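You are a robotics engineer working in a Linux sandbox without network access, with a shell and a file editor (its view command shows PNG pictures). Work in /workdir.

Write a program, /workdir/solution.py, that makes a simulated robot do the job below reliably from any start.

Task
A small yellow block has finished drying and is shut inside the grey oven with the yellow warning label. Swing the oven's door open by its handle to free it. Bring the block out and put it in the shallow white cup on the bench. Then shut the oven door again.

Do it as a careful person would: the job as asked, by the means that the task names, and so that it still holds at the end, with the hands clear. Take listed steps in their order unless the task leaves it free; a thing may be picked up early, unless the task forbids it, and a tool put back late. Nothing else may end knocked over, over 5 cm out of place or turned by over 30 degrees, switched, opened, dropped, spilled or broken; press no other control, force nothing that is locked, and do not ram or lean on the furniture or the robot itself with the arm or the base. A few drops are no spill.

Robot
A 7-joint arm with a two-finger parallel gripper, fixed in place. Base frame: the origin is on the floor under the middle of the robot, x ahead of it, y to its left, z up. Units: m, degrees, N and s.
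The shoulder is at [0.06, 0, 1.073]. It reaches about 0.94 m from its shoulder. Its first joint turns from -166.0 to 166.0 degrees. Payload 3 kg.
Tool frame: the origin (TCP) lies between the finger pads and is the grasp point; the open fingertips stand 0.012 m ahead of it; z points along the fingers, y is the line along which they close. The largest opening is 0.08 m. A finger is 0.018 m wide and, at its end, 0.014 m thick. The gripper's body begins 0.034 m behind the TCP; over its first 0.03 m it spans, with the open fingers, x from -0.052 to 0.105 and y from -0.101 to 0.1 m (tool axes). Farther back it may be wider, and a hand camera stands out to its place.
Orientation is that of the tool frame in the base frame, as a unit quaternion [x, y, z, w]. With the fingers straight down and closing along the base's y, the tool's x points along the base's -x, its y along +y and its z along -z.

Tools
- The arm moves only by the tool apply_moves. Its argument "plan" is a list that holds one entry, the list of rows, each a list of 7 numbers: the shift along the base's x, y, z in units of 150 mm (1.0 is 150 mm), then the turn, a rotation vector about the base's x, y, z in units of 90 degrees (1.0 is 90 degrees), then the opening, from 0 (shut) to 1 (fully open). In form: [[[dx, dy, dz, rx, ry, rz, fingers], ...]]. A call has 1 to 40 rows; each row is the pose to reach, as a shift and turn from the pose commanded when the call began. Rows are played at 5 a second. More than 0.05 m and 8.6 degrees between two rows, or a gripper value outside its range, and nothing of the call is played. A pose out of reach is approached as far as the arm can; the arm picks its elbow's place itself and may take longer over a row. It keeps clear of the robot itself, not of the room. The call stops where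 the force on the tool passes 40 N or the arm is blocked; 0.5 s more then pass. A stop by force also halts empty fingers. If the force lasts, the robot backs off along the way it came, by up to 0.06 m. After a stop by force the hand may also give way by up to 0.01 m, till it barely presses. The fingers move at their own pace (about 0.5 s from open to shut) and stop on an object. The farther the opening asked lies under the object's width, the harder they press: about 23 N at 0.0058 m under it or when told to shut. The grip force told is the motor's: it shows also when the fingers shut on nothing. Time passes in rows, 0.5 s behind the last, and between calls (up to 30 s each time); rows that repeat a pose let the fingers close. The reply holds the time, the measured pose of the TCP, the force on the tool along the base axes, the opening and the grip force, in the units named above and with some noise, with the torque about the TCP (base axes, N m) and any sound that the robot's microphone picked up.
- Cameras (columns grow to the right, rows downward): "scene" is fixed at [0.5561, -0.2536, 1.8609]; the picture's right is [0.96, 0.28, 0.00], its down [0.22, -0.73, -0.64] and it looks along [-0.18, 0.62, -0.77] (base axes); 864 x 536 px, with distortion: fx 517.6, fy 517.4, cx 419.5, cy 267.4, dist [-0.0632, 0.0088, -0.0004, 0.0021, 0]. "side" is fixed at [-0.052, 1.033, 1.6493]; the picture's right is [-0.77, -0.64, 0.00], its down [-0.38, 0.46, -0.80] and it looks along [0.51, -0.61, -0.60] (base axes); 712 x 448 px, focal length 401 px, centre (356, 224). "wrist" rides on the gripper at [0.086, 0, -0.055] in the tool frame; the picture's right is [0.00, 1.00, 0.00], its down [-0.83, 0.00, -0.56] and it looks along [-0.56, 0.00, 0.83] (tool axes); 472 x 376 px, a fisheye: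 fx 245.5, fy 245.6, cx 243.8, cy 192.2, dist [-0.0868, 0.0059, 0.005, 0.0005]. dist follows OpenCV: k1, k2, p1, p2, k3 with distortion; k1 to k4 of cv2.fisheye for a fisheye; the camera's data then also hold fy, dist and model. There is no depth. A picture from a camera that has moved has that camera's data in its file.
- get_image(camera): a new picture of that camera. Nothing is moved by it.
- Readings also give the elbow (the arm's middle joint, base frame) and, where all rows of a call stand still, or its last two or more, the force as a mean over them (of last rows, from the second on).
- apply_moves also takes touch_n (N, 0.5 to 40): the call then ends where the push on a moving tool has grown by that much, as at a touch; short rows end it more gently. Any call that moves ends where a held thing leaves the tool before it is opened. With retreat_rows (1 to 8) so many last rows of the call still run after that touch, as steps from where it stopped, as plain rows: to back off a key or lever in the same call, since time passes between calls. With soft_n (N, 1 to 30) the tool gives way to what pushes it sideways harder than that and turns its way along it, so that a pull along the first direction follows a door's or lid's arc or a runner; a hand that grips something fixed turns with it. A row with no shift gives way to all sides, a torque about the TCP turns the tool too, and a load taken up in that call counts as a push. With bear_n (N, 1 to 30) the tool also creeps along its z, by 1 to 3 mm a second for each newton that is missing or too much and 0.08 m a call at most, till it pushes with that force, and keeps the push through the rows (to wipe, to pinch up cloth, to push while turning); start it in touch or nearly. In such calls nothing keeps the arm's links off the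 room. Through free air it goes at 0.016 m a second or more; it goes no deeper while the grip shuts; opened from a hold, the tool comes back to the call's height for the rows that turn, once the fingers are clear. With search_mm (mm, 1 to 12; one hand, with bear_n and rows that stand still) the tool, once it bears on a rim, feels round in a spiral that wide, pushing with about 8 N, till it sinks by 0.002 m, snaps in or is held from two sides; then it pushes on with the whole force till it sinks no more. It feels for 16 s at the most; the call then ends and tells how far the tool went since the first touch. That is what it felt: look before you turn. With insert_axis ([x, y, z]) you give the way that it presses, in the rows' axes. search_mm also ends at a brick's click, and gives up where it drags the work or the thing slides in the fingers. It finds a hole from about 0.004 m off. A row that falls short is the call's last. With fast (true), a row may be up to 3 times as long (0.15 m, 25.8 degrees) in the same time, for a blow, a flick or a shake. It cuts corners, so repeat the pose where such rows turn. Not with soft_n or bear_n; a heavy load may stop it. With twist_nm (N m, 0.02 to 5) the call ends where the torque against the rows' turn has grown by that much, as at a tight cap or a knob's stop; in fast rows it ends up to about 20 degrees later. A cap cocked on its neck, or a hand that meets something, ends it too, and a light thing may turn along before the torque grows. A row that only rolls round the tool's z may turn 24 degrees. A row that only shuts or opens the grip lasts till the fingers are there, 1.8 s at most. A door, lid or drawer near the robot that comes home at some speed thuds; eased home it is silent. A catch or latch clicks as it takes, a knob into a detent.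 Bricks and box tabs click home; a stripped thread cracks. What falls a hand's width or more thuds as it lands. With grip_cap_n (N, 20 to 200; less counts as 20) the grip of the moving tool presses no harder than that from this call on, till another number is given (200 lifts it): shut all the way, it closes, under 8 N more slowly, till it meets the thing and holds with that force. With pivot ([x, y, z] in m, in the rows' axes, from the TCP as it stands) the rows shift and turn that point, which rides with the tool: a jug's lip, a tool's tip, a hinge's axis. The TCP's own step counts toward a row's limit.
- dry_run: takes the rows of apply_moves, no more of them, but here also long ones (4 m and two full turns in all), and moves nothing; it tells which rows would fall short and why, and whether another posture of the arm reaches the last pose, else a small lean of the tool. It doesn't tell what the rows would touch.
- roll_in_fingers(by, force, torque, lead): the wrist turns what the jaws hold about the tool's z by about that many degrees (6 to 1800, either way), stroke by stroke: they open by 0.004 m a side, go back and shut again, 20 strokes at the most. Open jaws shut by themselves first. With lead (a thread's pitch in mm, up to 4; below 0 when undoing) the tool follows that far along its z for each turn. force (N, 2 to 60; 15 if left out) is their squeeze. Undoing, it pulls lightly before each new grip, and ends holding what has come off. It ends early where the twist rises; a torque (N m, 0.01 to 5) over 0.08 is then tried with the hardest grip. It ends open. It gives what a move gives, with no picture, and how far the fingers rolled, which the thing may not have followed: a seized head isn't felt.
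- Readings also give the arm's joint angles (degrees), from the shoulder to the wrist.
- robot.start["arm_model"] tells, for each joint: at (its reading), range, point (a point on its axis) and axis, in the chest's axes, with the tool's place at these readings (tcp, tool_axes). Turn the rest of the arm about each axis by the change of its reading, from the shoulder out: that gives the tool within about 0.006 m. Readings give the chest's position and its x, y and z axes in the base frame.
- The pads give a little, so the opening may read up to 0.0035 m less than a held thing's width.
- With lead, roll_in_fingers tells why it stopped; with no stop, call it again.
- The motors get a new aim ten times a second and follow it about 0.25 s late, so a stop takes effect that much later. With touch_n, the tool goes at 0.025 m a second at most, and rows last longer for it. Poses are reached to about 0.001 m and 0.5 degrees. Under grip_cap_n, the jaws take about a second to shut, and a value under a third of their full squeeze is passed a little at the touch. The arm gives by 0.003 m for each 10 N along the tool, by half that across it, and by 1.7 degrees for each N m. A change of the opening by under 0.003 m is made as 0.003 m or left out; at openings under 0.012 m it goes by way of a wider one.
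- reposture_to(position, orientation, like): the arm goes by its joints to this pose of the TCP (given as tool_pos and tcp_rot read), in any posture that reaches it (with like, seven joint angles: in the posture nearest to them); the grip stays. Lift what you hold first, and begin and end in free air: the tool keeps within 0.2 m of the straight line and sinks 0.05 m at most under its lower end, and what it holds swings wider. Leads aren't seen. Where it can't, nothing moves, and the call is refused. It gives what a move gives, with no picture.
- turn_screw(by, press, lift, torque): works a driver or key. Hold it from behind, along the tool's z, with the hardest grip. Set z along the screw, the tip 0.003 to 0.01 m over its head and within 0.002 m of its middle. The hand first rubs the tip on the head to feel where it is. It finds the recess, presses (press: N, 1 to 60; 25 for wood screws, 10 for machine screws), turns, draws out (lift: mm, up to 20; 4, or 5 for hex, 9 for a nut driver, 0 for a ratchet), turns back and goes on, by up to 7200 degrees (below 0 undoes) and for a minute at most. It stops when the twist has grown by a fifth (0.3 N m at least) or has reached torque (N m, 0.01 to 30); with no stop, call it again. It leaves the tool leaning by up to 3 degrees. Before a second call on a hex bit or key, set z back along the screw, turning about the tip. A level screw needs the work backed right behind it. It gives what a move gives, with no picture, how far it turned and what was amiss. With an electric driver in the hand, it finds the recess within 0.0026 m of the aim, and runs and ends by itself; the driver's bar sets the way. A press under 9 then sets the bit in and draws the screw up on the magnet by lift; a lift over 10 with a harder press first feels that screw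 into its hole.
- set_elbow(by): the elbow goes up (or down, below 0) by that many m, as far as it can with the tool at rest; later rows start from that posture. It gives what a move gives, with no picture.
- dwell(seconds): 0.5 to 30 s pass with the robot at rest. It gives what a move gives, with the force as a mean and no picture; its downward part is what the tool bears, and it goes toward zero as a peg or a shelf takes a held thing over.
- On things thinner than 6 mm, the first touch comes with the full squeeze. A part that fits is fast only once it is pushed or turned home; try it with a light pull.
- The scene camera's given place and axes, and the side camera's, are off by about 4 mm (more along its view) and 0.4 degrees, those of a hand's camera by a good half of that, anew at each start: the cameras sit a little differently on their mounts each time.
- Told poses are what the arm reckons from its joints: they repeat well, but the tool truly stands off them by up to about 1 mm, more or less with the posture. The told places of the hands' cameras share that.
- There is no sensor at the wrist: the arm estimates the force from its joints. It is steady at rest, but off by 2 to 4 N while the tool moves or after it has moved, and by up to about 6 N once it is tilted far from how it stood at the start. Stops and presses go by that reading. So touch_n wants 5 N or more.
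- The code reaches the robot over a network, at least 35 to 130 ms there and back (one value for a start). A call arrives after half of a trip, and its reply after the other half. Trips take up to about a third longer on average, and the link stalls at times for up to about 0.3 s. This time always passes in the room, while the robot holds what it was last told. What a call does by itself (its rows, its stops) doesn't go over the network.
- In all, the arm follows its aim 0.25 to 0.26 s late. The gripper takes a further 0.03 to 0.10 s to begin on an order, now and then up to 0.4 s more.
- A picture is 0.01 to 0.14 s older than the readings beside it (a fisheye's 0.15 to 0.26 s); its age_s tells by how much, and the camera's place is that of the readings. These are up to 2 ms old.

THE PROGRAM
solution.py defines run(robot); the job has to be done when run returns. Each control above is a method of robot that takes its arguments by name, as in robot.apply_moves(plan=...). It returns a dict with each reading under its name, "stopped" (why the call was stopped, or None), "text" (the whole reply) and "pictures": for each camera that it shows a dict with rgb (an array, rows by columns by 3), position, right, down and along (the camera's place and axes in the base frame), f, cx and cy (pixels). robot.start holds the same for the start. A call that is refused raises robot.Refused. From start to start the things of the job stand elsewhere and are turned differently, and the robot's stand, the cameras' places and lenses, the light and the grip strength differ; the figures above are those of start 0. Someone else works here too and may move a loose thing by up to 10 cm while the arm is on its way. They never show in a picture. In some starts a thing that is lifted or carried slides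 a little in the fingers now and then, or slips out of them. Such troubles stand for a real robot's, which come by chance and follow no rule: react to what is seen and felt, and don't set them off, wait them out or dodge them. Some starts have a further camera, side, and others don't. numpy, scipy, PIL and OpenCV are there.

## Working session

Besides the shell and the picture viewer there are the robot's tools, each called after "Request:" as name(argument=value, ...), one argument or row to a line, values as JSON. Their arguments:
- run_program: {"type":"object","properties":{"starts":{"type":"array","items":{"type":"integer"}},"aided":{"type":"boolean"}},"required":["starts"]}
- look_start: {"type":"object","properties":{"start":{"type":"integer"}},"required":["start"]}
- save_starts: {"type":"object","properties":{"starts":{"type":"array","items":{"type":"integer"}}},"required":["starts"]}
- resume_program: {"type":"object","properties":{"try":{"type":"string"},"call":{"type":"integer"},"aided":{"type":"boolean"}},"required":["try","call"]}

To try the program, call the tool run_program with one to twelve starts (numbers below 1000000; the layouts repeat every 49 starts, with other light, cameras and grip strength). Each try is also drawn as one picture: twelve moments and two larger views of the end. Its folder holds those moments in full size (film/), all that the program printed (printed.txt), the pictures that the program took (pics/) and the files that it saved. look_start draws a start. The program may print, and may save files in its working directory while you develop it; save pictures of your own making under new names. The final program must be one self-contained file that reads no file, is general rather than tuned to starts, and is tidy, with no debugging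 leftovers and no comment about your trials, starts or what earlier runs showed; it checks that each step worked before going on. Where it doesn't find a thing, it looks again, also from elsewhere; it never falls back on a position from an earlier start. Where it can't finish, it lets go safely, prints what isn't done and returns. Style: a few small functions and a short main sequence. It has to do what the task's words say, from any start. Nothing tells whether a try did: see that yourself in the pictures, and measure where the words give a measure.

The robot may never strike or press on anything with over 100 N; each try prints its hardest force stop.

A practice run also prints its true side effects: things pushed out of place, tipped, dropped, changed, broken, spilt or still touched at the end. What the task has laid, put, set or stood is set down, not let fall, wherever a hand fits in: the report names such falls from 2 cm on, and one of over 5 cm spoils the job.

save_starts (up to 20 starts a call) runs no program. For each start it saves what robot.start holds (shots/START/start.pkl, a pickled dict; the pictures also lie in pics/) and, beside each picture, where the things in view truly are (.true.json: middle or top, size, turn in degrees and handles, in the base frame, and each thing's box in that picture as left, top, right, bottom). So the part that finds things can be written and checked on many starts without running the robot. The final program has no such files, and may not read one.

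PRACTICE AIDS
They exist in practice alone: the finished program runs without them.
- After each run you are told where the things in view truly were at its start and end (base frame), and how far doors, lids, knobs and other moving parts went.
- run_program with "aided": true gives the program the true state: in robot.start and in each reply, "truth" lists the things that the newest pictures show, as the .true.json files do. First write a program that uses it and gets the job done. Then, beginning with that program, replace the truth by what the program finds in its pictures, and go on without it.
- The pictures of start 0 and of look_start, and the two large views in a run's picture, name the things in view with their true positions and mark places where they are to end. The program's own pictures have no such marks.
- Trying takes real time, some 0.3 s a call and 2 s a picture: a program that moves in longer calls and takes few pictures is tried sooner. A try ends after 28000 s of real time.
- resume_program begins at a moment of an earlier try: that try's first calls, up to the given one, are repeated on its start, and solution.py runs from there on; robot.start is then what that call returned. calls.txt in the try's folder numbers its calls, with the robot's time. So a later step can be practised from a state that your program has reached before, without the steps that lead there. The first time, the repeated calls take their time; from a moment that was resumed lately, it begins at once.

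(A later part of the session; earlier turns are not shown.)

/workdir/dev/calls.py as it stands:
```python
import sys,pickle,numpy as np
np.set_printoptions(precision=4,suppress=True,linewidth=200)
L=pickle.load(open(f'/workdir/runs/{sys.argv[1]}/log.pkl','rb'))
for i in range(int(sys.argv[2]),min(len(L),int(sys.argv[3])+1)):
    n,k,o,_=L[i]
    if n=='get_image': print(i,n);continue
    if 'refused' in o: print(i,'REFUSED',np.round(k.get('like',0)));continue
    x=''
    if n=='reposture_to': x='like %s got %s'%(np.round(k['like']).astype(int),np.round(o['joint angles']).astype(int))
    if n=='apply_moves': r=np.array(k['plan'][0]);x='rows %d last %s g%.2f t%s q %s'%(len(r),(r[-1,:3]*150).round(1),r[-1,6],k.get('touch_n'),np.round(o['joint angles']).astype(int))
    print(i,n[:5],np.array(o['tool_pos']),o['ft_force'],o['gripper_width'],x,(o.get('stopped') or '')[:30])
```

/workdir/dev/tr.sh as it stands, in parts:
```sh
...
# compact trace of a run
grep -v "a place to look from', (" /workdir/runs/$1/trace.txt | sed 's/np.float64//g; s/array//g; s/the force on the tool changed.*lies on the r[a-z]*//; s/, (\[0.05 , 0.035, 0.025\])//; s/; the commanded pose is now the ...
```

Request:
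run_program(
  starts=[99,103,89,83],
)

```text
start 99: the program ran to its end; ended at 713 s after 408 calls; force stops 0; side effects: sample was pushed out of place; picture: runs/029_start99/film.png
truly, at the start (base frame, m): drying oven door middle [0.869, 0.152, 1.073], turned to 0.0 degrees (shut 0.0, open 110.0); glue cup top [0.802, 0.45, 0.804], turned 108.0 degrees
truly, at the end (base frame, m): drying oven door middle [0.655, -0.107, 1.073], turned to 104.6 degrees (shut 0.0, open 110.0); glue block middle [0.725, 0.265, 0.816], turned -53.0 degrees; glue cup top [0.802, 0.45, 0.804], turned 108.0 degrees; pressure gauge needle middle [0.826, -0.365, 0.875], turned to -0.0 degrees (shut 0.0, open 270.0); pump button middle [0.844, -0.48, 0.895], slid to -0.0 (shut 0.0, open 0.003); board sample middle [0.688, -0.18, 0.802], turned -90.0 degrees; gauge zero button middle [0.844, -0.54, 0.895], slid to -0.0 (shut 0.0, open 0.003); sample clamp ring middle [0.988, -0.48, 1.042], slid to 0.0 (shut 0.0, open 0.042); board sample middle [0.688, -0.58, 0.802], turned -90.0 degrees; board strength tester power switch middle [0.843, -0.605, 0.894], turned to -12.0 degrees (shut -12.0, open 12.0); sample clamp lever middle [1.025, -0.48, 1.232], turned to 0.0 degrees (shut 0.0, open 80.0)
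truly, parts that move: drying oven door turns from 0 (shut) to 110 (open) degrees: 0 at the start, 0 to 104.6 on the way, 104.6 at the end; small made-up carton front flap turns from 0 (shut) to 150 (open) degrees: 100 at the start, 100 to 100 on the way, 100 at the end; drying oven power switch turns from -12 (shut) to 12 (open) degrees: -12 at the start, -12 to -12 on the way, -12 at the end; sample balance side door slides from 0 (shut) to 108 (open) mm: 0 at the start, 0 to 0 on the way, 0 at the end; sample balance tare button slides from 0 (shut) to 2 (open) mm: -0 at the start, -0 to -0 on the way, -0 at the end; pressure gauge needle turns from 0 (shut) to 270 (open) degrees: -0 at the start, -0 to -0 on the way, -0 at the end; small made-up carton right flap turns from 0 (shut) to 150 (open) degrees: 100 at the start, 100 to 100 on the way, 100 at the end; small made-up carton left flap turns from 0 (shut) to 150 (open) degrees: 100 at the start, 100 to 100 on the way, 100 at the end
Trouble with the block: no cardboard sample is to be seen
Trouble with the block: the block is nowhere to be seen
Trouble with the block: the block is nowhere to be seen
Trouble with the block: the block is nowhere to be seen
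Trouble with the block: the block is nowhere to be seen
Trouble with the block: the block is nowhere to be seen
Trouble with the block: the block is nowhere to be seen
Trouble with the block: the block is nowhere to be seen
Trouble with the block: the block is nowhere to be seen
Not done: put the block into the cup, shut the door (the block has not been seen in the cup).

start 103: the program ran to its end; ended at 500 s after 228 calls; force stops 0; side effects: sample was pushed out of place; picture: runs/029_start103/film.png
truly, at the start (base frame, m): drying oven door middle [0.869, 0.202, 1.073], turned to 0.0 degrees (shut 0.0, open 110.0); glue cup top [0.648, 0.496, 0.804], turned -154.0 degrees
truly, at the end (base frame, m): drying oven door middle [0.655, -0.059, 1.073], turned to 105.1 degrees (shut 0.0, open 110.0); glue block middle [1.143, 0.117, 1.032], turned -29.0 degrees; glue cup top [0.648, 0.496, 0.804], turned -154.0 degrees; drying oven power switch middle [0.873, 0.35, 0.864], turned to -12.0 degrees (shut -12.0, open 12.0); board sample middle [0.781, 0.348, 0.802], turned -64.0 degrees
truly, parts that move: drying oven door turns from 0 (shut) to 110 (open) degrees: 0 at the start, 0 to 105.1 on the way, 105.1 at the end; small made-up carton front flap turns from 0 (shut) to 150 (open) degrees: 100 at the start, 100 to 100 on the way, 100 at the end; drying oven power switch turns from -12 (shut) to 12 (open) degrees: -12 at the start, -12 to -12 on the way, -12 at the end; sample balance side door slides from 0 (shut) to 108 (open) mm: 0 at the start, 0 to 0 on the way, 0 at the end; sample balance tare button slides from 0 (shut) to 2 (open) mm: -0 at the start, -0 to -0 on the way, -0 at the end; pressure gauge needle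 turns from 0 (shut) to 270 (open) degrees: -0 at the start, -0 to -0 on the way, -0 at the end; sample clamp lever turns from 0 (shut) to 80 (open) degrees: 0 at the start, 0 to 0 on the way, 0 at the end; sample clamp ring slides from 0 (shut) to 42 (open) mm: 0 at the start, 0 to 0 on the way, 0 at the end
Trouble with the block: no cardboard sample is to be seen
Trouble with the block: the block lies out of reach
Trouble with the block: the block lies out of reach
Trouble with the block: the block lies out of reach
Trouble with the block: the block lies out of reach
Trouble with the block: the block lies out of reach
Trouble with the block: the block lies out of reach
Trouble with the block: the block lies out of reach
Trouble with the block: the block lies out of reach
Not done: put the block into the cup, shut the door (the block has not been seen in the cup).

start 89: the program ran to its end; ended at 267 s after 139 calls; force stops 0; side effects: none; picture: runs/029_start89/film.png
truly, at the start (base frame, m): drying oven door middle [0.769, -0.198, 1.073], turned to 0.0 degrees (shut 0.0, open 110.0); glue cup top [0.81, 0.118, 0.804], turned -134.0 degrees
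truly, at the end (base frame, m): drying oven door middle [0.769, -0.198, 1.073], turned to -0.0 degrees (shut 0.0, open 110.0); glue block middle [0.815, 0.121, 0.816], turned 46.0 degrees; glue cup top [0.812, 0.118, 0.804], turned -135.0 degrees; small made-up carton front flap middle [0.994, -0.16, 1.554], turned to 100.0 degrees (shut 0.0, open 150.0); small made-up carton middle [1.068, -0.16, 1.47], turned -90.0 degrees; drying oven power switch middle [0.773, -0.05, 0.864], turned to -12.0 degrees (shut -12.0, open 12.0)
truly, parts that move: drying oven door turns from 0 (shut) to 110 (open) degrees: 0 at the start, 0 to 86.1 on the way, -0 at the end; small made-up carton front flap turns from 0 (shut) to 150 (open) degrees: 100 at the start, 100 to 100 on the way, 100 at the end; drying oven power switch turns from -12 (shut) to 12 (open) degrees: -12 at the start, -12 to -12 on the way, -12 at the end; small made-up carton left flap turns from 0 (shut) to 150 (open) degrees: 100 at the start, 100 to 100 on the way, 100 at the end; sample balance side door slides from 0 (shut) to 108 (open) mm: 0 at the start, 0 to 0 on the way, 0 at the end; sample balance tare button slides from 0 (shut) to 2 (open) mm: -0 at the start, -0 to -0 on the way, -0 at the end; small made-up carton right flap turns from 0 (shut) to 150 (open) degrees: 100 at the start, 100 to 100 on the way, 100 at the end
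The block lies in the cup and the oven is shut.

start 83: the program ran to its end; ended at 307 s after 147 calls; force stops 0; side effects: none; picture: runs/029_start83/film.png
truly, at the start (base frame, m): drying oven door middle [0.348, 0.519, 1.073], turned to 0.0 degrees (shut 0.0, open 110.0); glue cup top [0.016, 0.591, 0.804], turned 129.0 degrees
truly, at the end (base frame, m): drying oven door middle [0.348, 0.519, 1.073], turned to -0.0 degrees (shut 0.0, open 110.0); glue block middle [0.015, 0.589, 0.816], turned -33.0 degrees; glue cup top [0.015, 0.591, 0.804], turned 129.0 degrees; small made-up carton front flap middle [0.31, 0.744, 1.554], turned to 100.0 degrees (shut 0.0, open 150.0); small made-up carton middle [0.31, 0.818, 1.47], turned 0.0 degrees; drying oven power switch middle [0.2, 0.523, 0.864], turned to -12.0 degrees (shut -12.0, open 12.0)
truly, parts that move: drying oven door turns from 0 (shut) to 110 (open) degrees: 0 at the start, 0 to 83 on the way, -0 at the end; small made-up carton front flap turns from 0 (shut) to 150 (open) degrees: 100 at the start, 100 to 100 on the way, 100 at the end; drying oven power switch turns from -12 (shut) to 12 (open) degrees: -12 at the start, -12 to -12 on the way, -12 at the end; sample balance side door slides from 0 (shut) to 108 (open) mm: 0 at the start, 0 to 0 on the way, 0 at the end; sample balance tare button slides from 0 (shut) to 2 (open) mm: -0 at the start, -0 to -0 on the way, -0 at the end; drying oven wall switch turns from -12 (shut) to 12 (open) degrees: 12 at the start, 12 to 12 on the way, 12 at the end; reject carton right flap turns from 0 (shut) to 150 (open) degrees: 140 at the start, 140 to 140 on the way, 140 at the end
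The block lies in the cup and the oven is shut.
```

```bash
cd /workdir; cat dev/tr.sh; cut -c1-220 runs/029_start99/trace.txt | sed 's/np.float64//g; s/array//g' | sed -n 8,60p; echo; cut -c1-220 runs/029_start103/trace.txt | sed 's/np.float64//g; s/array//g'| sed -n 8,50p
```

```text
#!/bin/bash
# compact trace of a run
grep -v "a place to look from', (" /workdir/runs/$1/trace.txt | sed 's/np.float64//g; s/array//g; s/the force on the tool changed.*lies on the r[a-z]*//; s/, (\[0.05 , 0.035, 0.025\])//; s/; the commanded pose is now the measured one//' | cut -c1-${2:-150}
12 plan ('swing the door', ((1.0), [105.0, 1.178, 48.517, 39.511, 44.581, 11.151, 7.647, -3.403], [63, 25, -46, 90, 12, 24, 8])) 4.3s
29 pull_handle ('Fmax 5', 0.04) 6.6s
29 plan ('a place to look from', ((0.2), [-0.391, 0.24, 74.41, 35.614, 34.721, 1.778], [117, -36, -113, 61, -13, 99, -81])) 0.3s
34 spot_door ((105.8), (([ -0.   ,  -0.004, 104.451]), (0.05581551344380501)), 'believed 105.0') 0.1s
34 plan ('a place to look from', ((0.4), [1.0, 0.3, -13.855, 44.456, 30.079, -3.166], [65, 42, -67, 93, -70, 8, -68])) 0.3s
38 spot_block (([0.191, 0.055, 1.032]), 94, ([0.05 , 0.035, 0.025])) 0.1s
38 plan ('a place to look from', ((0.9), [0.898, 0.239, -20.796, 30.562, 19.228, -4.399], [46, 57, -63, 80, -81, 7, -47])) 0.2s
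42 spot_block (([0.194, 0.058, 1.032]), 96, ([0.05 , 0.035, 0.025])) 0.1s
42 plan ('draw the block forward', None) 2.7s
42 plan ('draw the block forward', ((1.1), [-29.722, 73.157, -10.496, 0.004, 0.007, -0.041, 1.0], [71, 23, -54, 114, -89, 37, -68])) 2.3s
42 plan ('a place to look from', ((0.5), [-1.0, 0.26, -12.678, 70.655, 30.534, -3.11], [-58, 49, 44, 67, -33, 88, -1])) 0.3s
49 spot_card [-0.172 -0.321  0.139] 0.1s
49 plan ('slide the card', ((2.7), [25.0, -0.49], [-84, 64, 63, 95, -63, 39, -2])) 1.2s
  STOP 55 apply_moves 5 stopped in row 5: the force on the tool changed by as much as was asked; the commanded pose now lies on the ro [0.3, -0.6, 0.3] 0.06
57 plan ('a place to look from', ((0.2), [-0.055, 0.26, -5.794, 70.149, 30.441, -2.015], [-82, 54, 72, 84, -51, 89, 0])) 0.3s
62 spot_card [-0.251 -0.323 -0.143] 0.1s
62 slide_card ('Fmax 3', 0.08) 5.5s
62 plan ('take the card', ((0.5), [0.843], [-102, 57, 42, 123, 116, 56, -98])) 0.8s
72 plan ('draw the block forward', ((1.6), [-30.733, 73.094, -11.195, 0.004, 0.006, -0.04, 1.0], [-14, 19, 42, 114, -106, 62, -72])) 2.6s
85 stroke ('Fmax 4', 0.0032) 2.6s
  STOP 86 reposture_to None the held thing left the tool; the commanded pose is now the measured one [-1.7, -1.5, -2.2] 0.0
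88 rake_with_card TROUBLE the arm was stopped on its way: the held thing left the tool; the commanded pose is now the measured one
88 plan ('a place to look from', ((0.4), [-0.524, 0.26, 14.638, 67.747, 29.724, -1.111], [-70, 62, 72, 68, -60, 92, -21])) 0.3s
95 spot_card None 0.1s
95 plan ('a place to look from', ((0.0), [-0.916, 0.32, 9.707, 68.955, 30.512, 0.315], [-70, 56, 71, 66, -55, 97, -20])) 0.3s
99 spot_card None 0.1s
99 plan ('a place to look from', ((0.0), [-0.152, 0.4, 5.153, 69.147, 30.962, 0.707], [-71, 48, 69, 64, -48, 103, -19])) 0.3s
103 spot_card None 0.1s
103 plan ('a place to look from', ((0.4), [1.0, 0.16, -8.519, 46.548, 28.56, -3.079], [-25, 38, 44, 95, -129, 38, -63])) 0.3s
110 spot_block (([0.065, 0.171, 1.032]), 98, ([0.05 , 0.035, 0.025])) 0.1s
110 plan ('take the block', ((3.9), [-0.825, -0.242, 39.662, -0.438, 41.479, -0.029, 0.004], [-25, 32, 38, 89, -35, 27, 20])) 1.6s
120 take_block ('Fmax 4', 0.0496) 2.4s
120 plan ('set the block down', ((1.2), [-0.136, 0.324, 36.5, -4.253], [-18, 40, 38, 108, -48, 9, 16])) 1.1s
  STOP 125 apply_moves 6 stopped in row 14: the force on the tool changed by as much as was asked; the commanded pose now lies on the r [0.6, -0.7, 1.4] 0.0496
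  STOP 126 apply_moves 6 stopped in row 3: the force on the tool changed by as much as was asked; the commanded pose now lies on the ro [-0.9, -0.4, 1.4] 0.0496
128 put_block ('Fmax 2', 0.0586) 3.2s
129 plan ('a place to look from', ((0.2), [-1.0, 0.22, 4.356, 67.677, 28.615, 0.078], [-4, 46, 38, 74, -25, 74, 30])) 0.3s
133 spot_cup [-0.06   0.512  0.845] 0.1s
133 spot_block None 0.1s
133 plan ('a place to look from', ((0.2), [-0.312, 0.3, -0.789, 29.763, 25.892, 0.722], [-12, 31, 34, 74, -33, 48, 29])) 0.3s
137 spot_block None 0.0s
137 plan ('a place to look from', ((0.1), [-0.361, 0.3, 4.958, 28.233, 25.773, 0.927], [-5, 34, 31, 71, -33, 46, 28])) 0.2s
141 spot_block None 0.0s
141 plan ('a place to look from', ((0.3), [-0.215, 0.36, 17.608, 61.165, 25.086, -0.865], [11, 42, 38, 63, -26, 79, 28])) 0.3s
145 spot_block None 0.0s
145 plan ('a place to look from', ((0.1), [-0.33, 0.36, -3.529, 74.282, 34.126, 0.308], [-15, 29, 30, 77, -8, 95, 18])) 0.2s
149 spot_block None 0.0s
149 plan ('a place to look from', ((0.4), [0.916, 0.36, -0.969, 70.121, 34.369, -0.407], [23, 48, 23, 65, -77, 43, -98])) 0.2s
156 spot_block None 0.0s
156 plan ('a place to look from', ((0.1), [0.776, 0.36, 29.387, 67.527, 32.28, 0.122], [39, 53, 30, 61, -81, 37, -107])) 0.2s
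160 spot_block None 0.1s
160 plan ('a place to look from', ((0.4), [-0.948, 0.36, 12.99, 71.593, 30.109, -0.681], [-32, 29, 8, 74, -11, 87, -35])) 0.2s
164 spot_block None 0.0s

12 plan ('swing the door', ((1.0), [105.0, 1.178, 51.766, 40.029, 47.72, 11.742, 9.929, -1.343], [69, 31, -52, 88, 19, 22, 7])) 4.3s
30 pull_handle ('Fmax 10', 0.0399) 6.6s
30 plan ('a place to look from', ((0.2), [-0.636, 0.24, 76.473, 35.263, 34.012, 1.276], [115, -35, -108, 65, -13, 97, -78])) 0.3s
35 spot_door ((106.0), (([  0.003,   0.   , 105.274]), (0.1084108593019709)), 'believed 105.0') 0.1s
35 plan ('a place to look from', ((0.4), [0.163, 0.3, -12.777, 44.439, 30.881, -3.015], [68, 46, -69, 91, -61, 9, -73])) 0.3s
39 spot_block (([0.259, 0.144, 1.032]), 143, ([0.05 , 0.035, 0.025])) 0.1s
39 plan ('a place to look from', ((1.3), [0.484, 0.31, -8.273, 26.706, 28.263, -4.791], [51, 60, -64, 71, -111, 14, -15])) 0.2s
43 spot_block (([0.257, 0.146, 1.032]), 142, ([0.05 , 0.035, 0.025])) 0.1s
43 plan ('draw the block forward', None) 2.8s
43 plan ('draw the block forward', ((7.3), [-6.491, 72.79, -13.676, 0.004, 0.149, 0.162, 0.454], [-15, 10, 30, 120, -132, 31, -60])) 1.9s
43 plan ('a place to look from', ((0.5), [-0.763, 0.26, -17.331, 72.322, 31.107, -1.884], [-40, 40, 18, 72, -13, 84, -3])) 0.3s
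51 spot_card [-0.175 -0.32   0.199] 0.1s
51 plan ('slide the card', ((2.4), [23.158, -0.49], [-82, 59, 61, 101, -61, 36, 3])) 1.3s
  STOP 57 apply_moves 5 stopped in row 5: the force on the tool changed by as much as was asked; the commanded pose now lies on the ro [-0.2, 1.3, 0.5] 0.0598
59 plan ('a place to look from', ((0.2), [-0.957, 0.26, -6.259, 70.602, 30.93, -1.004], [-81, 47, 69, 91, -45, 85, 2])) 0.3s
64 spot_card [-0.254 -0.32  -0.344] 0.1s
64 slide_card ('Fmax 4', 0.0798) 5.4s
64 plan ('take the card', ((0.5), [-0.583], [-111, 63, 51, 132, 88, 46, 89])) 0.8s
74 plan ('draw the block forward', ((7.7), [-6.134, 72.763, -13.08, 0.004, 0.149, 0.156, 0.436], [-19, 10, 34, 120, -133, 31, -60])) 2.0s
86 stroke ('Fmax 4', 0.0032) 2.8s
98 rake_with_card ('Fmax 4', 0.0297) 9.8s
98 plan ('a place to look from', ((0.2), [0.742, 0.26, 11.437, 72.094, 34.651, 0.411], [-89, 28, 56, 122, 67, 19, 66])) 0.3s
103 spot_card [-0.23 -0.31  9.05] 0.1s
103 plan ('slide the card', ((1.8), [6.497, 0.951], [-78, 55, 63, 95, -54, 71, 1])) 1.4s
  STOP 112 apply_moves 5 stopped in row 5: the force on the tool changed by as much as was asked; the commanded pose now lies on the ro [0.1, 1.7, 1.0] 0.0598
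114 plan ('a place to look from', ((0.1), [-0.468, 0.26, -1.869, 67.56, 29.341, -1.055], [-71, 53, 66, 80, -48, 85, -1])) 0.3s
119 spot_card [-0.177 -0.323  0.065] 0.1s
119 slide_card ('Fmax 3', 0.0801) 6.1s
119 plan ('a place to look from', ((0.8), [0.524, 0.207, -6.883, 35.539, 25.316, -3.3], [2, 43, 14, 75, -128, 30, -53])) 0.3s
125 spot_block (([0.258, 0.145, 1.032]), 142, ([0.05 , 0.035, 0.025])) 0.1s
125 plan ('draw the block forward', None) 3.0s
125 plan ('draw the block forward', ((7.2), [-9.593, 71.789, -15.845, 0.004, 0.117, 0.119, 0.382], [87, 51, -79, 131, 0, -25, -147])) 2.0s
125 plan ('a place to look from', ((0.4), [-0.973, 0.26, 2.367, 71.756, 32.576, -1.182], [-62, 50, 55, 72, -43, 91, -10])) 0.3s
131 spot_card [-0.176 -0.323  0.01 ] 0.1s
131 plan ('slide the card', ((2.3), [22.56, -0.49], [-83, 61, 64, 100, -64, 40, 4])) 1.4s
  STOP 137 apply_moves 5 stopped in row 5: the force on the tool changed by as much as was asked; the commanded pose now lies on the ro [1.0, 0.4, 1.5] 0.0598
139 plan ('a place to look from', ((0.2), [-1.0, 0.26, -3.905, 70.289, 30.469, -1.23], [-82, 48, 71, 91, -47, 85, 1])) 0.3s
144 spot_card [-0.253 -0.32  -0.403] 0.1s
144 slide_card ('Fmax 3', 0.0801) 6.1s
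144 plan ('take the card', ((0.5), [-0.794], [-111, 63, 51, 132, 88, 46, 89])) 0.8s
154 plan ('draw the block forward', ((7.5), [-9.112, 71.656, -17.153, 0.004, 0.121, 0.114, 0.387], [86, 49, -78, 131, 2, -25, -152])) 1.9s
170 stroke ('Fmax 5', 0.0032) 6.9s
  STOP 172 reposture_to None the held thing left the tool; the commanded pose is now the measured one [0.4, 2.1, 1.3] 0.0
```

View /workdir/runs/029_start99/film.png

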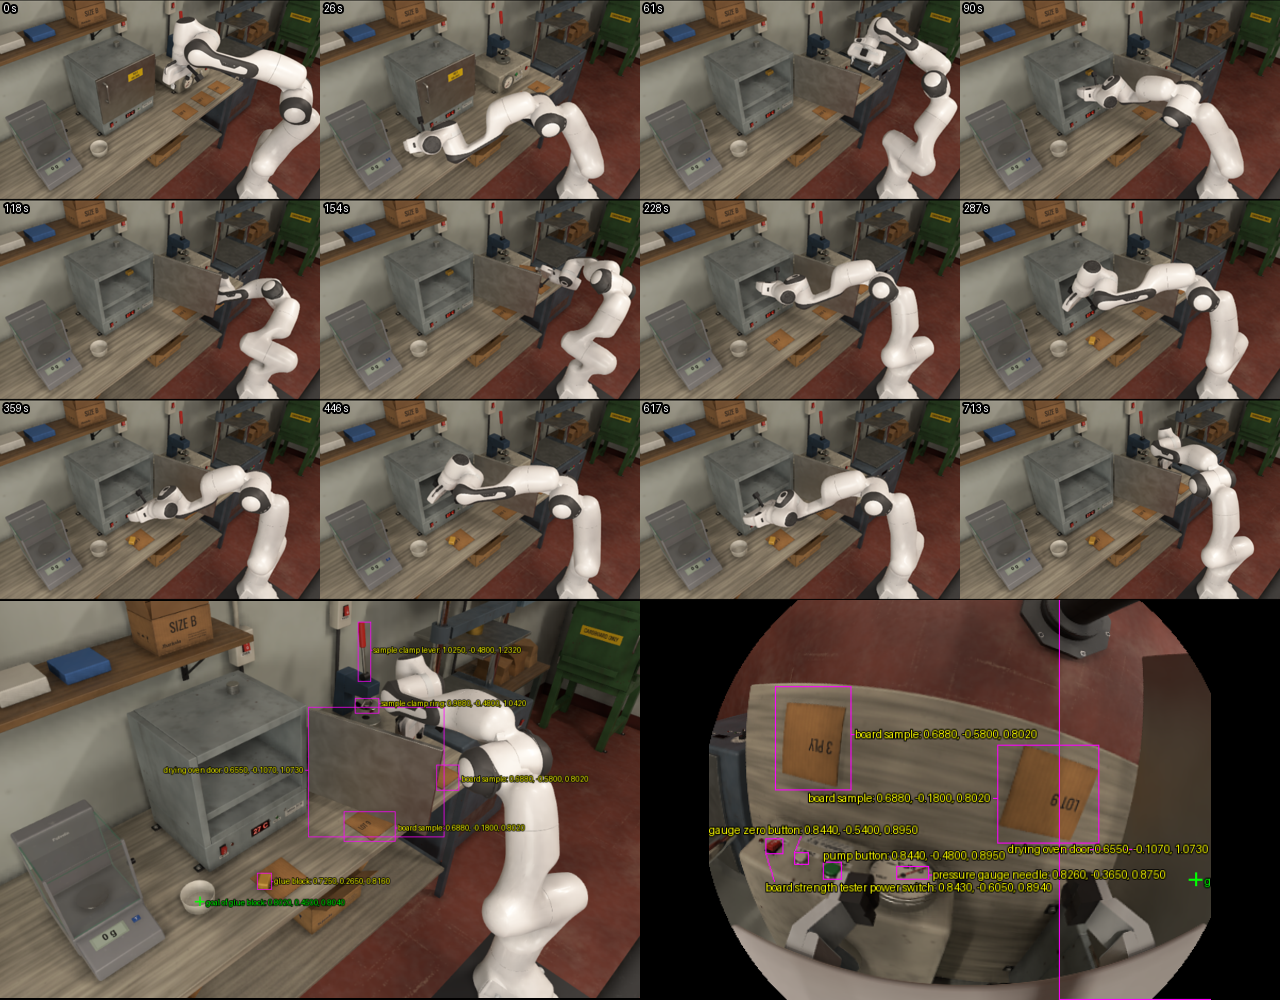

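```bash
cd /workdir; cat dev/x3.py; cat runs/028_start99/printed.txt | head -40; python dev/calls.py 029_start99 62 90 | cut -c1-200
```

```text
def experiment(robot):
    robot.start.setdefault("pictures", {})
    arm = Arm(robot); m = arm.model
    m.oven = np.array(OVEN); m.bench_boxes, m.door_boxes = BENCH, DOOR; m.door = 105.
    arm.note(robot.start); arm.gap = 0
    def show(tag):
        for cam in ("scene", "wrist"):
            r = robot.get_image(camera=cam)["truth"]
            r = r["things"] if isinstance(r, dict) else r
            for x in r:
                if x["name"] == "board sample" and x["centre"][2] > 0.83:
                    R = arm.aim[1].as_matrix()
                    trace(tag, cam, 'centre in tool', (np.array(x["centre"]) - arm.aim[0]) @ R * 1000, 'model', held_card(.065, .065) * 1000, {k: v for k, v in x.items() if k not in ('name', 'box')}, 'model low z', min((arm.aim[0] + R @ p)[2] for p in CARD_OUTLINE))
                if x["name"] == "glue block": trace(tag, 'block', m.from_base(np.array(x["centre"])))
    show('out')
    for k in range(STEPS):
        arm.nudge(np.array(WAY) / STEPS); show(k)
62 get_image
63 apply [ 0.5962 -0.3799  0.9943] [-1.4, 0.2, 0.3] 0.0302 rows 3 last [0. 0. 0.] g0.38 tNone q [-81  51  68  85 -48  87  -1] 
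64 repos [ 0.5527 -0.3739  0.9589] [-0.6, 0.0, -0.6] 0.0302 like [-90  51  63  91 -20  80 -15] got [-89  48  60  91 -17  79 -17] 
65 repos [ 0.5211 -0.398   0.9513] [-1.8, 0.3, 0.0] 0.0302 like [-99  51  58  96   8  73 -29] got [-98  49  56  96  10  74 -30] 
66 repos [ 0.4982 -0.4009  0.9217] [-0.8, 0.6, 0.1] 0.0302 like [-103   51   51  104   34   69  -45] got [-102   50   50  104   35   70  -46] 
67 repos [ 0.4609 -0.4296  0.8831] [-1.6, -1.1, -0.2] 0.0302 like [-107   51   44  113   59   65  -61] got [-106   50   43  113   60   66  -61] 
68 repos [ 0.4877 -0.43    0.8571] [0.3, -1.0, -1.4] 0.0302 like [-104   54   43  118   88   60  -79] got [-103   53   42  118   89   62  -79] 
69 repos [ 0.4898 -0.4204  0.8015] [-1.2, -0.4, -1.3] 0.0302 like [-102   57   42  123  116   56  -98] got [-102   57   42  122  116   56  -98] 
70 apply [ 0.5487 -0.4333  0.8023] [-0.3, -1.5, -2.9] 0.0302 rows 4 last [ 58.8 -12.7   0.5] g0.38 t12 q [-95  61  43 114 120  52 -98] 
71 apply [ 0.5487 -0.4333  0.8024] [-0.2, -1.5, -2.5] 0.0032 rows 3 last [0. 0. 0.] g0.00 tNone q [-95  61  43 114 120  52 -98] 
72 apply [ 0.5483 -0.4327  0.8616] [-0.2, -1.5, -2.6] 0.0032 rows 6 last [-0.1  0.2 59.6] g0.00 tNone q [-99  53  48 118 122  50 -95] 
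73 repos [ 0.6335 -0.4157  1.067 ] [0.0, -1.5, -1.5] 0.0032 like [-91  35  51 109  98  53 -97] got [-91  35  50 108  98  54 -97] 
74 repos [ 0.6905 -0.2914  1.2556] [0.9, -1.3, -1.9] 0.0032 like [-84  16  53  99  74  57 -99] got [-83  16  52  99  75  58 -99] 
75 repos [ 0.6969 -0.1115  1.4009] [0.2, -0.4, -1.2] 0.0032 like [ -76   -2   56   89   51   61 -101] got [ -74   -2   54   89   50   61 -102] 
76 repos [ 0.6971 -0.029   1.3817] [-1.0, -2.3, -1.3] 0.0032 like [-68 -10  58  94  23  53 -90] got [-63  -9  54  94  20  53 -89] 
77 repos [0.6854 0.0668 1.399 ] [-1.8, -0.6, -0.9] 0.0032 like [-60 -18  60  98  -5  45 -78] got [-57 -16  58  98  -8  45 -76] 
78 repos [0.6535 0.1929 1.4242] [-0.4, 0.2, -1.7] 0.0032 like [-52 -25  62 102 -33  37 -66] got [-50 -24  62 102 -36  38 -64] 
79 repos [0.6831 0.1403 1.336 ] [-0.8, -1.8, -0.1] 0.0032 like [-39 -10  56 106 -58  45 -68] got [-41 -11  57 106 -57  45 -68] 
80 repos [0.7133 0.1318 1.2122] [-2.3, -0.8, 0.1] 0.0032 like [-27   4  49 110 -82  54 -70] got [-33   5  56 110 -82  54 -70] 
81 repos [0.7235 0.1729 1.0728] [-2.0, -1.1, -2.1] 0.0032 like [ -14   19   42  114 -106   62  -72] got [ -12   19   40  114 -105   61  -72] 
82 apply [0.9489 0.059  1.073 ] [-2.0, -1.2, -0.2] 0.0032 rows 31 last [ 225.3 -112.8    0.4] g0.00 t15 q [ -10   54   33   61 -111   48  -96] 
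83 apply [0.8199 0.1722 1.0595] [0.1, -1.9, 3.4] 0.0032 rows 26 last [-129.   113.2  -14.9] g0.00 tNone q [  -7   35   35   94 -111   61  -78] 
84 apply [0.8197 0.1719 1.0719] [-0.6, -1.1, -1.6] 0.0032 rows 2 last [ 0.   0.  13.7] g0.00 tNone q [  -8   34   35   94 -109   60  -80] 
85 apply [0.7241 0.1725 1.074 ] [-1.7, -1.3, -2.3] 0.0032 rows 5 last [-96.2   0.6   1.3] g0.00 tNone q [ -11   18   39  114 -105   61  -72] 
86 repos [0.7236 0.1727 1.0739] [-1.7, -1.5, -2.2] 0.0 like [-12  12  47 100 -83  74 -75] got [ -11   18   39  114 -105   61  -72] the held thing left the tool; 
87 apply [0.7236 0.1727 1.0739] [-1.8, -1.5, -2.2] 0.0299 rows 3 last [0. 0. 0.] g0.38 tNone q [ -11   18   39  114 -105   61  -72] 
88 apply [0.6743 0.2016 1.0909] [-1.6, -0.9, -1.7] 0.0299 rows 6 last [-49.2  29.5  17.5] g0.38 tNone q [-10  11  41 120 -99  62 -72] 
89 apply [0.6743 0.2017 1.091 ] [-1.8, -0.9, -1.5] 0.0798 rows 3 last [0. 0. 0.] g1.00 tNone q [-10  11  41 120 -99  62 -72] 
90 repos [0.7332 0.0898 1.338 ] [-1.4, 0.9, -1.9] 0.0798 like [-35  18  67  86 -81  82 -39] got [-33  16  64  86 -79  81 -39] 
```

```bash
cd /workdir; python dev/calls.py 029_start103 64 100 | cut -c1-200;  python dev/calls.py 029_start103 144 175 | cut -c1-200; grep -h -E "spot_card" runs/02[45]_*/trace.txt | head -80
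```

```text
64 get_image
65 apply [ 0.5986 -0.3324  0.994 ] [0.0, 2.6, 1.2] 0.0301 rows 3 last [0. 0. 0.] g0.38 tNone q [-79  44  65  91 -42  84   1] 
66 repos [ 0.5519 -0.3448  0.9405] [0.1, 1.9, 0.7] 0.0301 like [-87  47  60  95 -20  79  12] got [-88  49  62  95 -22  79  13] 
67 repos [ 0.5141 -0.3698  0.9076] [-0.2, 1.5, 1.0] 0.0301 like [-95  50  55  99   1  73  23] got [-93  48  52  99   4  73  21] 
68 repos [ 0.4938 -0.3682  0.8788] [-0.7, 2.0, 1.3] 0.0301 like [-101   52   51  107   23   66   38] got [-101   52   51  107   24   66   38] 
69 repos [ 0.4618 -0.3837  0.8432] [-0.2, 2.3, 1.8] 0.0301 like [-108   55   48  115   45   59   53] got [-107   54   47  115   46   60   53] 
70 repos [ 0.483  -0.3415  0.8257] [-0.3, 2.3, 1.5] 0.0301 like [-109   59   49  123   66   52   71] got [-108   57   48  123   68   54   71] 
71 repos [ 0.4879 -0.2897  0.8018] [1.2, 2.5, 1.2] 0.0301 like [-111   63   51  132   88   46   89] got [-110   62   50  132   90   48   89] 
72 apply [ 0.5466 -0.2785  0.802 ] [-0.9, 2.3, 0.9] 0.0301 rows 4 last [58.7 11.5  0.2] g0.38 t12 q [-102   65   52  126   95   45   87] 
73 apply [ 0.5467 -0.2784  0.8021] [-0.8, 2.2, 0.9] 0.0035 rows 3 last [0. 0. 0.] g0.00 tNone q [-102   65   52  126   95   45   87] 
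74 apply [ 0.5468 -0.2782  0.862 ] [0.0, 2.1, 0.1] 0.0035 rows 6 last [-0.1  0.2 59.9] g0.00 tNone q [-106   58   58  131   99   43   89] 
75 repos [ 0.615  -0.4145  0.9992] [-0.9, 1.1, 1.3] 0.0035 like [-97  46  57 107  70  47  78] got [-98  47  58 107  68  46  78] 
76 repos [ 0.6606 -0.4642  1.2224] [-0.4, 2.2, -0.5] 0.0035 like [-87  34  55  82  40  51  67] got [-86  33  52  82  42  52  66] 
77 repos [ 0.6442 -0.4192  1.5008] [0.6, 2.5, 0.9] 0.0035 like [-78  22  53  58  10  55  55] got [-78  22  54  58   9  54  56] 
78 repos [ 0.7618 -0.0078  1.4906] [0.6, 2.2, 0.2] 0.0032 like [-68  17  79  77 -16  38  30] got [-67  15  77  77 -13  37  28] 
79 repos [0.5651 0.4556 1.4456] [-1.2, 2.7, 2.1] 0.0032 like [-57  12 105  96 -43  22   4] got [-57  13 105  96 -45  22   5] 
80 repos [0.6499 0.3798 1.2949] [0.3, 2.6, 2.2] 0.0032 like [-44  11  82 104 -73  25 -17] got [-44  10  80 104 -72  24 -18] 
81 repos [0.6966 0.2715 1.1679] [1.0, 2.1, 1.3] 0.0032 like [ -32   11   58  112 -103   28  -39] got [ -31   10   57  112 -102   28  -39] 
82 repos [0.7078 0.1524 1.0738] [-0.4, 1.6, 0.5] 0.0032 like [ -19   10   34  120 -133   31  -60] got [ -18   10   33  120 -133   31  -59] 
83 apply [0.9857 0.1413 1.0746] [-0.1, 2.0, 1.4] 0.0032 rows 33 last [277.8 -11.3   0.3] g0.00 t15 q [  -3   71   32   34  -99   21 -125] 
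84 apply [0.9021 0.1512 1.0604] [0.2, 2.0, 0.7] 0.0032 rows 14 last [-83.5  10.3 -13.9] g0.00 tNone q [  -9   45   26   74 -123   24  -86] 
85 apply [0.9024 0.1514 1.0742] [-0.7, 1.4, -1.2] 0.0032 rows 2 last [ 0.   0.  13.7] g0.00 tNone q [  -9   44   26   74 -120   24  -88] 
86 apply [0.7083 0.1518 1.0735] [1.5, 1.5, 1.3] 0.0032 rows 10 last [-194.1    0.6   -0.1] g0.00 tNone q [ -14    9   29  120 -133   30  -59] 
87 repos [0.7218 0.2105 1.1971] [-0.1, 1.8, 0.4] 0.0032 like [ -31    7   53  111 -100   30  -36] got [ -33    8   54  111 -100   31  -36] 
88 repos [0.7032 0.2746 1.3199] [-0.6, 1.6, 1.2] 0.0032 like [-49   6  76 101 -68  31 -12] got [-45   4  72 102 -66  30 -12] 
89 repos [0.6548 0.3452 1.4311] [0.1, 0.1, 0.2] 0.0032 like [-67   4 100  92 -35  31  12] got [-64   5  98  92 -37  32  13] 
90 repos [0.7326 0.1223 1.3999] [0.2, 1.5, 0.0] 0.0032 like [-60   1  71  90  -9  40  12] got [-59   1  71  90  -9  40  12] 
91 repos [ 0.7155 -0.0813  1.4076] [-0.4, 1.8, 0.5] 0.0032 like [-53  -2  43  89  17  49  12] got [-51  -2  41  89  17  49  12] 
92 repos [ 0.6358 -0.2495  1.4582] [-0.6, 1.0, 0.3] 0.0032 like [-46  -5  14  87  44  58  13] got [-47  -5  15  88  44  58  13] 
93 repos [ 0.6573 -0.3591  1.1456] [-0.6, 2.3, 1.3] 0.0028 like [-66  16  29 102  62  53  38] got [-64  16  26 102  63  53  38] 
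94 repos [ 0.5918 -0.3536  0.9246] [-0.1, 1.9, 1.4] 0.0028 like [-86  37  44 116  81  48  64] got [-84  36  41 117  82  49  63] 
95 repos [ 0.5472 -0.2776  0.8622] [0.5, 2.5, 1.7] 0.0028 like [-106   58   58  131   99   43   89] got [-107   58   59  131  100   42   89] 
96 apply [ 0.5508 -0.2779  0.802 ] [1.0, 2.5, 2.3] 0.0028 rows 14 last [  3.4  -0.6 -59.7] g0.00 tNone q [-101   65   52  125   96   44   87] 
97 apply [ 0.5508 -0.2779  0.802 ] [1.1, 2.2, 1.4] 0.0297 rows 3 last [0. 0. 0.] g0.38 tNone q [-101   65   52  125   96   44   87] 
98 apply [ 0.4913 -0.2901  0.8024] [1.5, 2.4, 0.9] 0.0297 rows 7 last [-58.8 -12.2   0.1] g0.38 tNone q [-109   61   50  131   90   48   89] 
99 apply [ 0.4916 -0.2901  0.8024] [1.8, 2.4, 0.9] 0.0801 rows 3 last [0. 0. 0.] g1.00 tNone q [-109   61   50  131   90   48   89] 
100 repos [ 0.4645 -0.3723  0.8153] [-1.0, 1.9, 0.4] 0.0801 like [-107   49   49  128   84   40   76] got [-106   48   48  128   84   40   76] 
144 get_image
145 apply [ 0.598  -0.337   0.9946] [0.0, 1.2, -0.4] 0.0301 rows 3 last [0. 0. 0.] g0.38 tNone q [-81  46  68  91 -45  84   0] 
146 repos [ 0.5422 -0.3349  0.9381] [0.0, 1.3, 0.6] 0.0301 like [-89  47  62  98 -23  78  15] got [-90  48  64  98 -24  79  16] 
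147 repos [ 0.4962 -0.3425  0.9034] [-0.5, 1.9, 0.0] 0.0301 like [-98  48  57 105  -1  72  30] got [-99  49  59 105  -3  72  31] 
148 repos [ 0.4772 -0.3397  0.8784] [0.2, 2.2, 1.4] 0.0301 like [-105   50   54  113   20   65   43] got [-104   50   54  113   21   65   43] 
149 repos [ 0.4479 -0.3549  0.8478] [-0.6, 3.2, 1.5] 0.0301 like [-111   53   51  121   42   57   56] got [-112   54   52  121   41   57   57] 
150 repos [ 0.477  -0.3264  0.8315] [-0.2, 2.4, 1.0] 0.0301 like [-111   58   51  126   65   52   73] got [-111   58   51  126   65   51   73] 
151 repos [ 0.4891 -0.2901  0.8019] [-0.4, 1.8, 2.1] 0.0301 like [-111   63   51  132   88   46   89] got [-110   63   51  132   89   46   89] 
152 apply [ 0.5473 -0.2787  0.8019] [-0.9, 2.1, 0.5] 0.0301 rows 4 last [58.5 11.7  0.1] g0.38 t12 q [-103   66   52  126   94   43   86] 
153 apply [ 0.5479 -0.2787  0.802 ] [-1.6, 2.3, 0.6] 0.0035 rows 3 last [0. 0. 0.] g0.00 tNone q [-103   66   52  126   95   43   86] 
154 apply [ 0.5472 -0.2778  0.8623] [0.7, 3.0, 0.6] 0.0035 rows 7 last [-0.3  0.3 60. ] g0.00 tNone q [-107   59   59  131   98   42   90] 
155 repos [ 0.5784 -0.3161  0.8924] [0.4, 2.2, 0.1] 0.0035 like [-88  35  49 123  82  35  60] got [-86  34  47 123  83  36  60] 
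156 repos [ 0.6516 -0.3236  1.0892] [0.1, 1.5, 1.2] 0.0035 like [-68  12  39 116  66  27  29] got [-66  11  36 116  67  28  29] 
157 repos [ 0.6656 -0.1989  1.4093] [0.8, 1.8, 0.6] 0.0035 like [-48 -12  28 108  50  20  -1] got [-47 -12  27 108  49  20   0] 
158 repos [ 0.7169 -0.0969  1.4158] [0.4, 1.2, 0.4] 0.0032 like [-21  -6  13 103  44  20 -12] got [-20  -6  12 103  44  20 -12] 
159 repos [0.7575 0.0323 1.4043] [0.0, 1.8, 0.4] 0.0032 like [  5   0  -2  97  39  19 -24] got [-14   0  17  97  39  19 -24] 
160 repos [0.7265 0.1976 1.376 ] [0.1, 1.4, 0.5] 0.0032 like [ 15  -1   4 104  35   9 -52] got [ -5  -1  24 104  36   9 -53] 
161 repos [0.702  0.2847 1.322 ] [0.2, 3.9, 2.4] 0.0032 like [ 20   2   8 110  28  -2 -68] got [ 20   2   8 110  28  -2 -68] 
162 repos [0.6506 0.3773 1.271 ] [-0.9, 3.6, 1.4] 0.0032 like [ 45   5  -9 116  19 -13 -82] got [ 43   5  -6 116  25 -13 -88] 
163 repos [0.6605 0.387  1.1487] [0.2, 2.3, 0.8] 0.0032 like [  59   16  -24  120   15  -23 -101] got [  59   16  -25  120   15  -23 -100] 
164 repos [0.6461 0.3916 1.0705] [0.8, 2.2, 1.1] 0.0032 like [  73   28  -40  123   10  -32 -119] got [  73   28  -40  123   10  -33 -119] 
165 repos [0.6912 0.2685 1.031 ] [1.2, 1.3, 1.0] 0.0032 like [  79   39  -59  127    6  -29 -135] got [  80   39  -60  127    4  -29 -133] 
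166 repos [0.7091 0.1551 1.0766] [1.1, 2.1, 0.3] 0.0032 like [  86   49  -78  131    2  -25 -152] got [  86   50  -79  131   -1  -25 -148] 
167 apply [0.9894 0.1451 1.0767] [0.5, 1.8, -0.6] 0.0032 rows 35 last [280.6  -9.9   0.2] g0.00 t15 q [  23   73  -42   38   -7    9 -152] 
168 apply [0.9154 0.1553 1.0645] [1.0, 1.5, -0.1] 0.0032 rows 14 last [-74.2  10.  -12.9] g0.00 tNone q [  45   61  -56   79  -10   -8 -143] 
169 apply [0.9154 0.1556 1.0761] [1.2, 1.8, 0.4] 0.0032 rows 2 last [ 0.   0.  12.3] g0.00 tNone q [  45   59  -56   79  -11   -8 -144] 
170 apply [0.7097 0.1551 1.0769] [1.3, 1.8, 0.4] 0.0032 rows 11 last [-206.1   -0.1    0.7] g0.00 tNone q [  86   51  -80  131   -3  -26 -146] 
171 repos [0.7087 0.2546 1.046 ] [0.0, 1.9, 0.0] 0.0032 like [  77   39  -56  124   15  -28 -118] got [  78   39  -58  125   13  -27 -115] 
172 repos [0.6798 0.3527 1.1025] [0.4, 2.1, 1.3] 0.0 like [ 67  26 -33 118  34 -30 -89] got [ 68  26 -34 118  34 -30 -90] the held thing left the tool; 
173 apply [0.6798 0.3527 1.1025] [0.6, 2.2, 1.2] 0.0301 rows 3 last [0. 0. 0.] g0.38 tNone q [ 68  26 -34 118  34 -30 -90] 
174 apply [0.6246 0.3391 1.1227] [0.3, 3.0, 0.3] 0.0301 rows 6 last [-54.9 -14.1  19.7] g0.38 tNone q [ 77  17 -37 128  41 -33 -98] 
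175 apply [0.6247 0.3393 1.1225] [0.4, 2.8, 0.1] 0.0801 rows 3 last [0. 0. 0.] g1.00 tNone q [ 77  17 -37 127  41 -33 -98] 
67 spot_card [-0.174 -0.319 -0.016] 0.1s
80 spot_card [-0.252 -0.319 -0.101] 0.1s
111 spot_card None 0.1s
115 spot_card None 0.1s
120 spot_card None 0.1s
54 spot_card [-0.172 -0.323  0.364] 0.1s
70 spot_card [-0.252 -0.322 -0.616] 0.1s
110 spot_card [-0.247 -0.322  0.193] 0.1s
126 spot_card [-0.172 -0.323 -0.545] 0.1s
144 spot_card [-0.172 -0.322 -0.184] 0.1s
160 spot_card [-0.251 -0.322 -0.268] 0.1s
196 spot_card [-0.249 -0.322  1.859] 0.1s
212 spot_card [-0.173 -0.324 -0.119] 0.1s
50 spot_card [-0.176 -0.322  0.109] 0.1s
69 spot_card [-0.25  -0.321  0.063] 0.1s
107 spot_card [-0.25  -0.324  4.124] 0.1s
123 spot_card [-0.175 -0.322 -0.172] 0.1s
54 spot_card [-0.172 -0.321  0.444] 0.1s
67 spot_card [-0.25  -0.321  0.009] 0.1s
103 spot_card [-0.251 -0.32   2.905] 0.1s
119 spot_card [-0.17  -0.322  0.448] 0.1s
51 spot_card [-0.178 -0.32  -0.155] 0.1s
64 spot_card [-0.254 -0.319  0.007] 0.1s
109 spot_card [-0.242 -0.316 -0.326] 0.1s
124 spot_card [-0.18  -0.326 -0.661] 0.1s
139 spot_card [-0.179 -0.325 -0.649] 0.1s
152 spot_card [-0.254 -0.324 -0.113] 0.1s
173 spot_card [-0.248 -0.321 -0.226] 0.1s
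189 spot_card [-0.181 -0.324 -0.013] 0.1s
203 spot_card [-0.18  -0.326 -0.113] 0.1s
216 spot_card [-0.256 -0.325 -0.29 ] 0.1s
237 spot_card [-0.246 -0.321  0.048] 0.1s
253 spot_card [-0.182 -0.325 -0.065] 0.1s
267 spot_card [-0.182 -0.327 -0.68 ] 0.1s
280 spot_card [-0.254 -0.327 -0.103] 0.1s
301 spot_card [-0.247 -0.32   0.158] 0.1s
317 spot_card [-0.183 -0.327 -0.176] 0.1s
330 spot_card [-0.182 -0.328 -0.175] 0.1s
343 spot_card [-0.254 -0.328  0.124] 0.1s
364 spot_card [-0.249 -0.322 -0.64 ] 0.1s
380 spot_card [-0.185 -0.329 -0.096] 0.1s
393 spot_card [-0.184 -0.331 -0.202] 0.1s
406 spot_card [-0.255 -0.331 -0.358] 0.1s
427 spot_card [-0.255 -0.33  -7.451] 0.1s
443 spot_card [-0.187 -0.331 -0.067] 0.1s
455 spot_card [-0.186 -0.331 -0.119] 0.1s
468 spot_card [-0.254 -0.331 -0.001] 0.1s
489 spot_card [-0.241 -0.318  5.189] 0.1s
505 spot_card [-0.187 -0.33  -0.125] 0.1s
519 spot_card [-0.187 -0.33   0.021] 0.1s
532 spot_card [-0.253 -0.33  -0.036] 0.1s
553 spot_card [-0.246 -0.324  0.068] 0.1s
569 spot_card [-0.189 -0.329 -0.242] 0.1s
582 spot_card [-0.189 -0.329 -0.085] 0.1s
595 spot_card [-0.254 -0.328  0.038] 0.1s
616 spot_card [-0.247 -0.323  0.685] 0.1s
632 spot_card [-0.19  -0.329 -0.008] 0.1s
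644 spot_card [-0.19  -0.331 -0.041] 0.1s
657 spot_card [-0.254 -0.329  0.119] 0.1s
678 spot_card [-0.245 -0.326  0.277] 0.1s
694 spot_card [-0.192 -0.331  0.265] 0.1s
48 spot_card [-0.176 -0.324 -0.106] 0.1s
61 spot_card [-0.25  -0.325 -0.157] 0.1s
98 spot_card [-0.246 -0.322 -1.786] 0.1s
114 spot_card [-0.176 -0.323  0.148] 0.1s
89 spot_card [-0.172 -0.322 -0.044] 0.1s
102 spot_card [-0.253 -0.32  -0.559] 0.1s
148 spot_card [-0.247 -0.319  3.255] 0.1s
164 spot_card [-0.173 -0.32  -0.146] 0.1s
51 spot_card [-0.177 -0.321  0.018] 0.1s
64 spot_card [-0.248 -0.32  -0.129] 0.1s
104 spot_card [-0.25  -0.317  3.222] 0.1s
120 spot_card [-0.172 -0.32   0.128] 0.1s
148 spot_card [-0.178 -0.322  0.234] 0.1s
152 spot_card [-0.175 -0.321  0.636] 0.1s
51 spot_card [-0.172 -0.32   0.055] 0.1s
64 spot_card [-0.251 -0.322  0.487] 0.1s
105 spot_card [ -0.233  -0.342 -14.182] 0.1s
121 spot_card [-0.174 -0.33   0.353] 0.1s
134 spot_card [-0.172 -0.332  0.3  ] 0.1s
```

```bash
cd /workdir; cut -c1-260 runs/028_start99/trace.txt | head -30; grep -l "slipped" runs/*/printed.txt; grep -c "left the tool" runs/*/trace.txt | grep -v ":0"
```

```text
out block [0.19  0.059 1.032]
out scene centre in tool [58.75   0.572 54.888] model [65.295  0.    47.462] {'centre': [0.791, 0.153, 1.111], 'size': [0.13, 0.13, 0.004], 'yaw': -144.0, 'tilt': 71, 'foot_top_z': [1.039, 1.183]} model low z 1.0514131247214409
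out block [0.19  0.059 1.032]
out wrist centre in tool [58.897 -0.284 54.393] model [65.295  0.    47.462] {'centre': [0.791, 0.154, 1.111], 'size': [0.13, 0.13, 0.004], 'yaw': -144.0, 'tilt': 71, 'foot_top_z': [1.039, 1.183]} model low z 1.0514131247214409
0 block [0.19  0.059 1.032]
0 scene centre in tool [58.582  0.169 53.918] model [65.295  0.    47.462] {'centre': [0.847, 0.125, 1.111], 'size': [0.13, 0.13, 0.004], 'yaw': -144.0, 'tilt': 71, 'foot_top_z': [1.039, 1.183]} model low z 1.0514131247214409
0 block [0.19  0.059 1.032]
0 wrist centre in tool [58.582  0.169 53.918] model [65.295  0.    47.462] {'centre': [0.847, 0.125, 1.111], 'size': [0.13, 0.13, 0.004], 'yaw': -144.0, 'tilt': 71, 'foot_top_z': [1.039, 1.183]} model low z 1.0514131247214409
1 block [0.19  0.059 1.032]
1 scene centre in tool [56.493  0.449 57.052] model [65.295  0.    47.462] {'centre': [0.904, 0.095, 1.108], 'size': [0.13, 0.13, 0.004], 'yaw': -150.0, 'tilt': 71, 'foot_top_z': [1.034, 1.182]} model low z 1.0511131247214407
1 block [0.19  0.059 1.032]
1 wrist centre in tool [56.493  0.449 57.052] model [65.295  0.    47.462] {'centre': [0.904, 0.095, 1.108], 'size': [0.13, 0.13, 0.004], 'yaw': -150.0, 'tilt': 71, 'foot_top_z': [1.034, 1.182]} model low z 1.0511131247214407
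2 block [0.19  0.059 1.032]
2 scene centre in tool [56.602 -0.329 56.918] model [65.295  0.    47.462] {'centre': [0.961, 0.067, 1.108], 'size': [0.13, 0.13, 0.004], 'yaw': -150.0, 'tilt': 71, 'foot_top_z': [1.034, 1.182]} model low z 1.0512044724953875
2 block [0.19  0.059 1.032]
2 wrist centre in tool [56.602 -0.329 56.918] model [65.295  0.    47.462] {'centre': [0.961, 0.067, 1.108], 'size': [0.13, 0.13, 0.004], 'yaw': -150.0, 'tilt': 71, 'foot_top_z': [1.034, 1.182]} model low z 1.0512044724953875
3 block [0.213 0.053 1.032]
3 scene centre in tool [56.234  0.249 56.715] model [65.295  0.    47.462] {'centre': [1.016, 0.038, 1.108], 'size': [0.13, 0.13, 0.004], 'yaw': -150.0, 'tilt': 71, 'foot_top_z': [1.034, 1.182]} model low z 1.051313124721441
3 block [0.213 0.053 1.032]
3 wrist centre in tool [56.234  0.249 56.715] model [65.295  0.    47.462] {'centre': [1.016, 0.038, 1.108], 'size': [0.13, 0.13, 0.004], 'yaw': -150.0, 'tilt': 71, 'foot_top_z': [1.034, 1.182]} model low z 1.051313124721441
cpu 1 calls 15
runs/024_start88/printed.txt
runs/025_start83/printed.txt
runs/020_start8/trace.txt:2
runs/021_start6/trace.txt:4
runs/024_start60/trace.txt:2
runs/024_start88/trace.txt:2
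runs/025_start83/trace.txt:2
runs/025_start99/trace.txt:2
runs/029_start103/trace.txt:2
runs/029_start99/trace.txt:2
```

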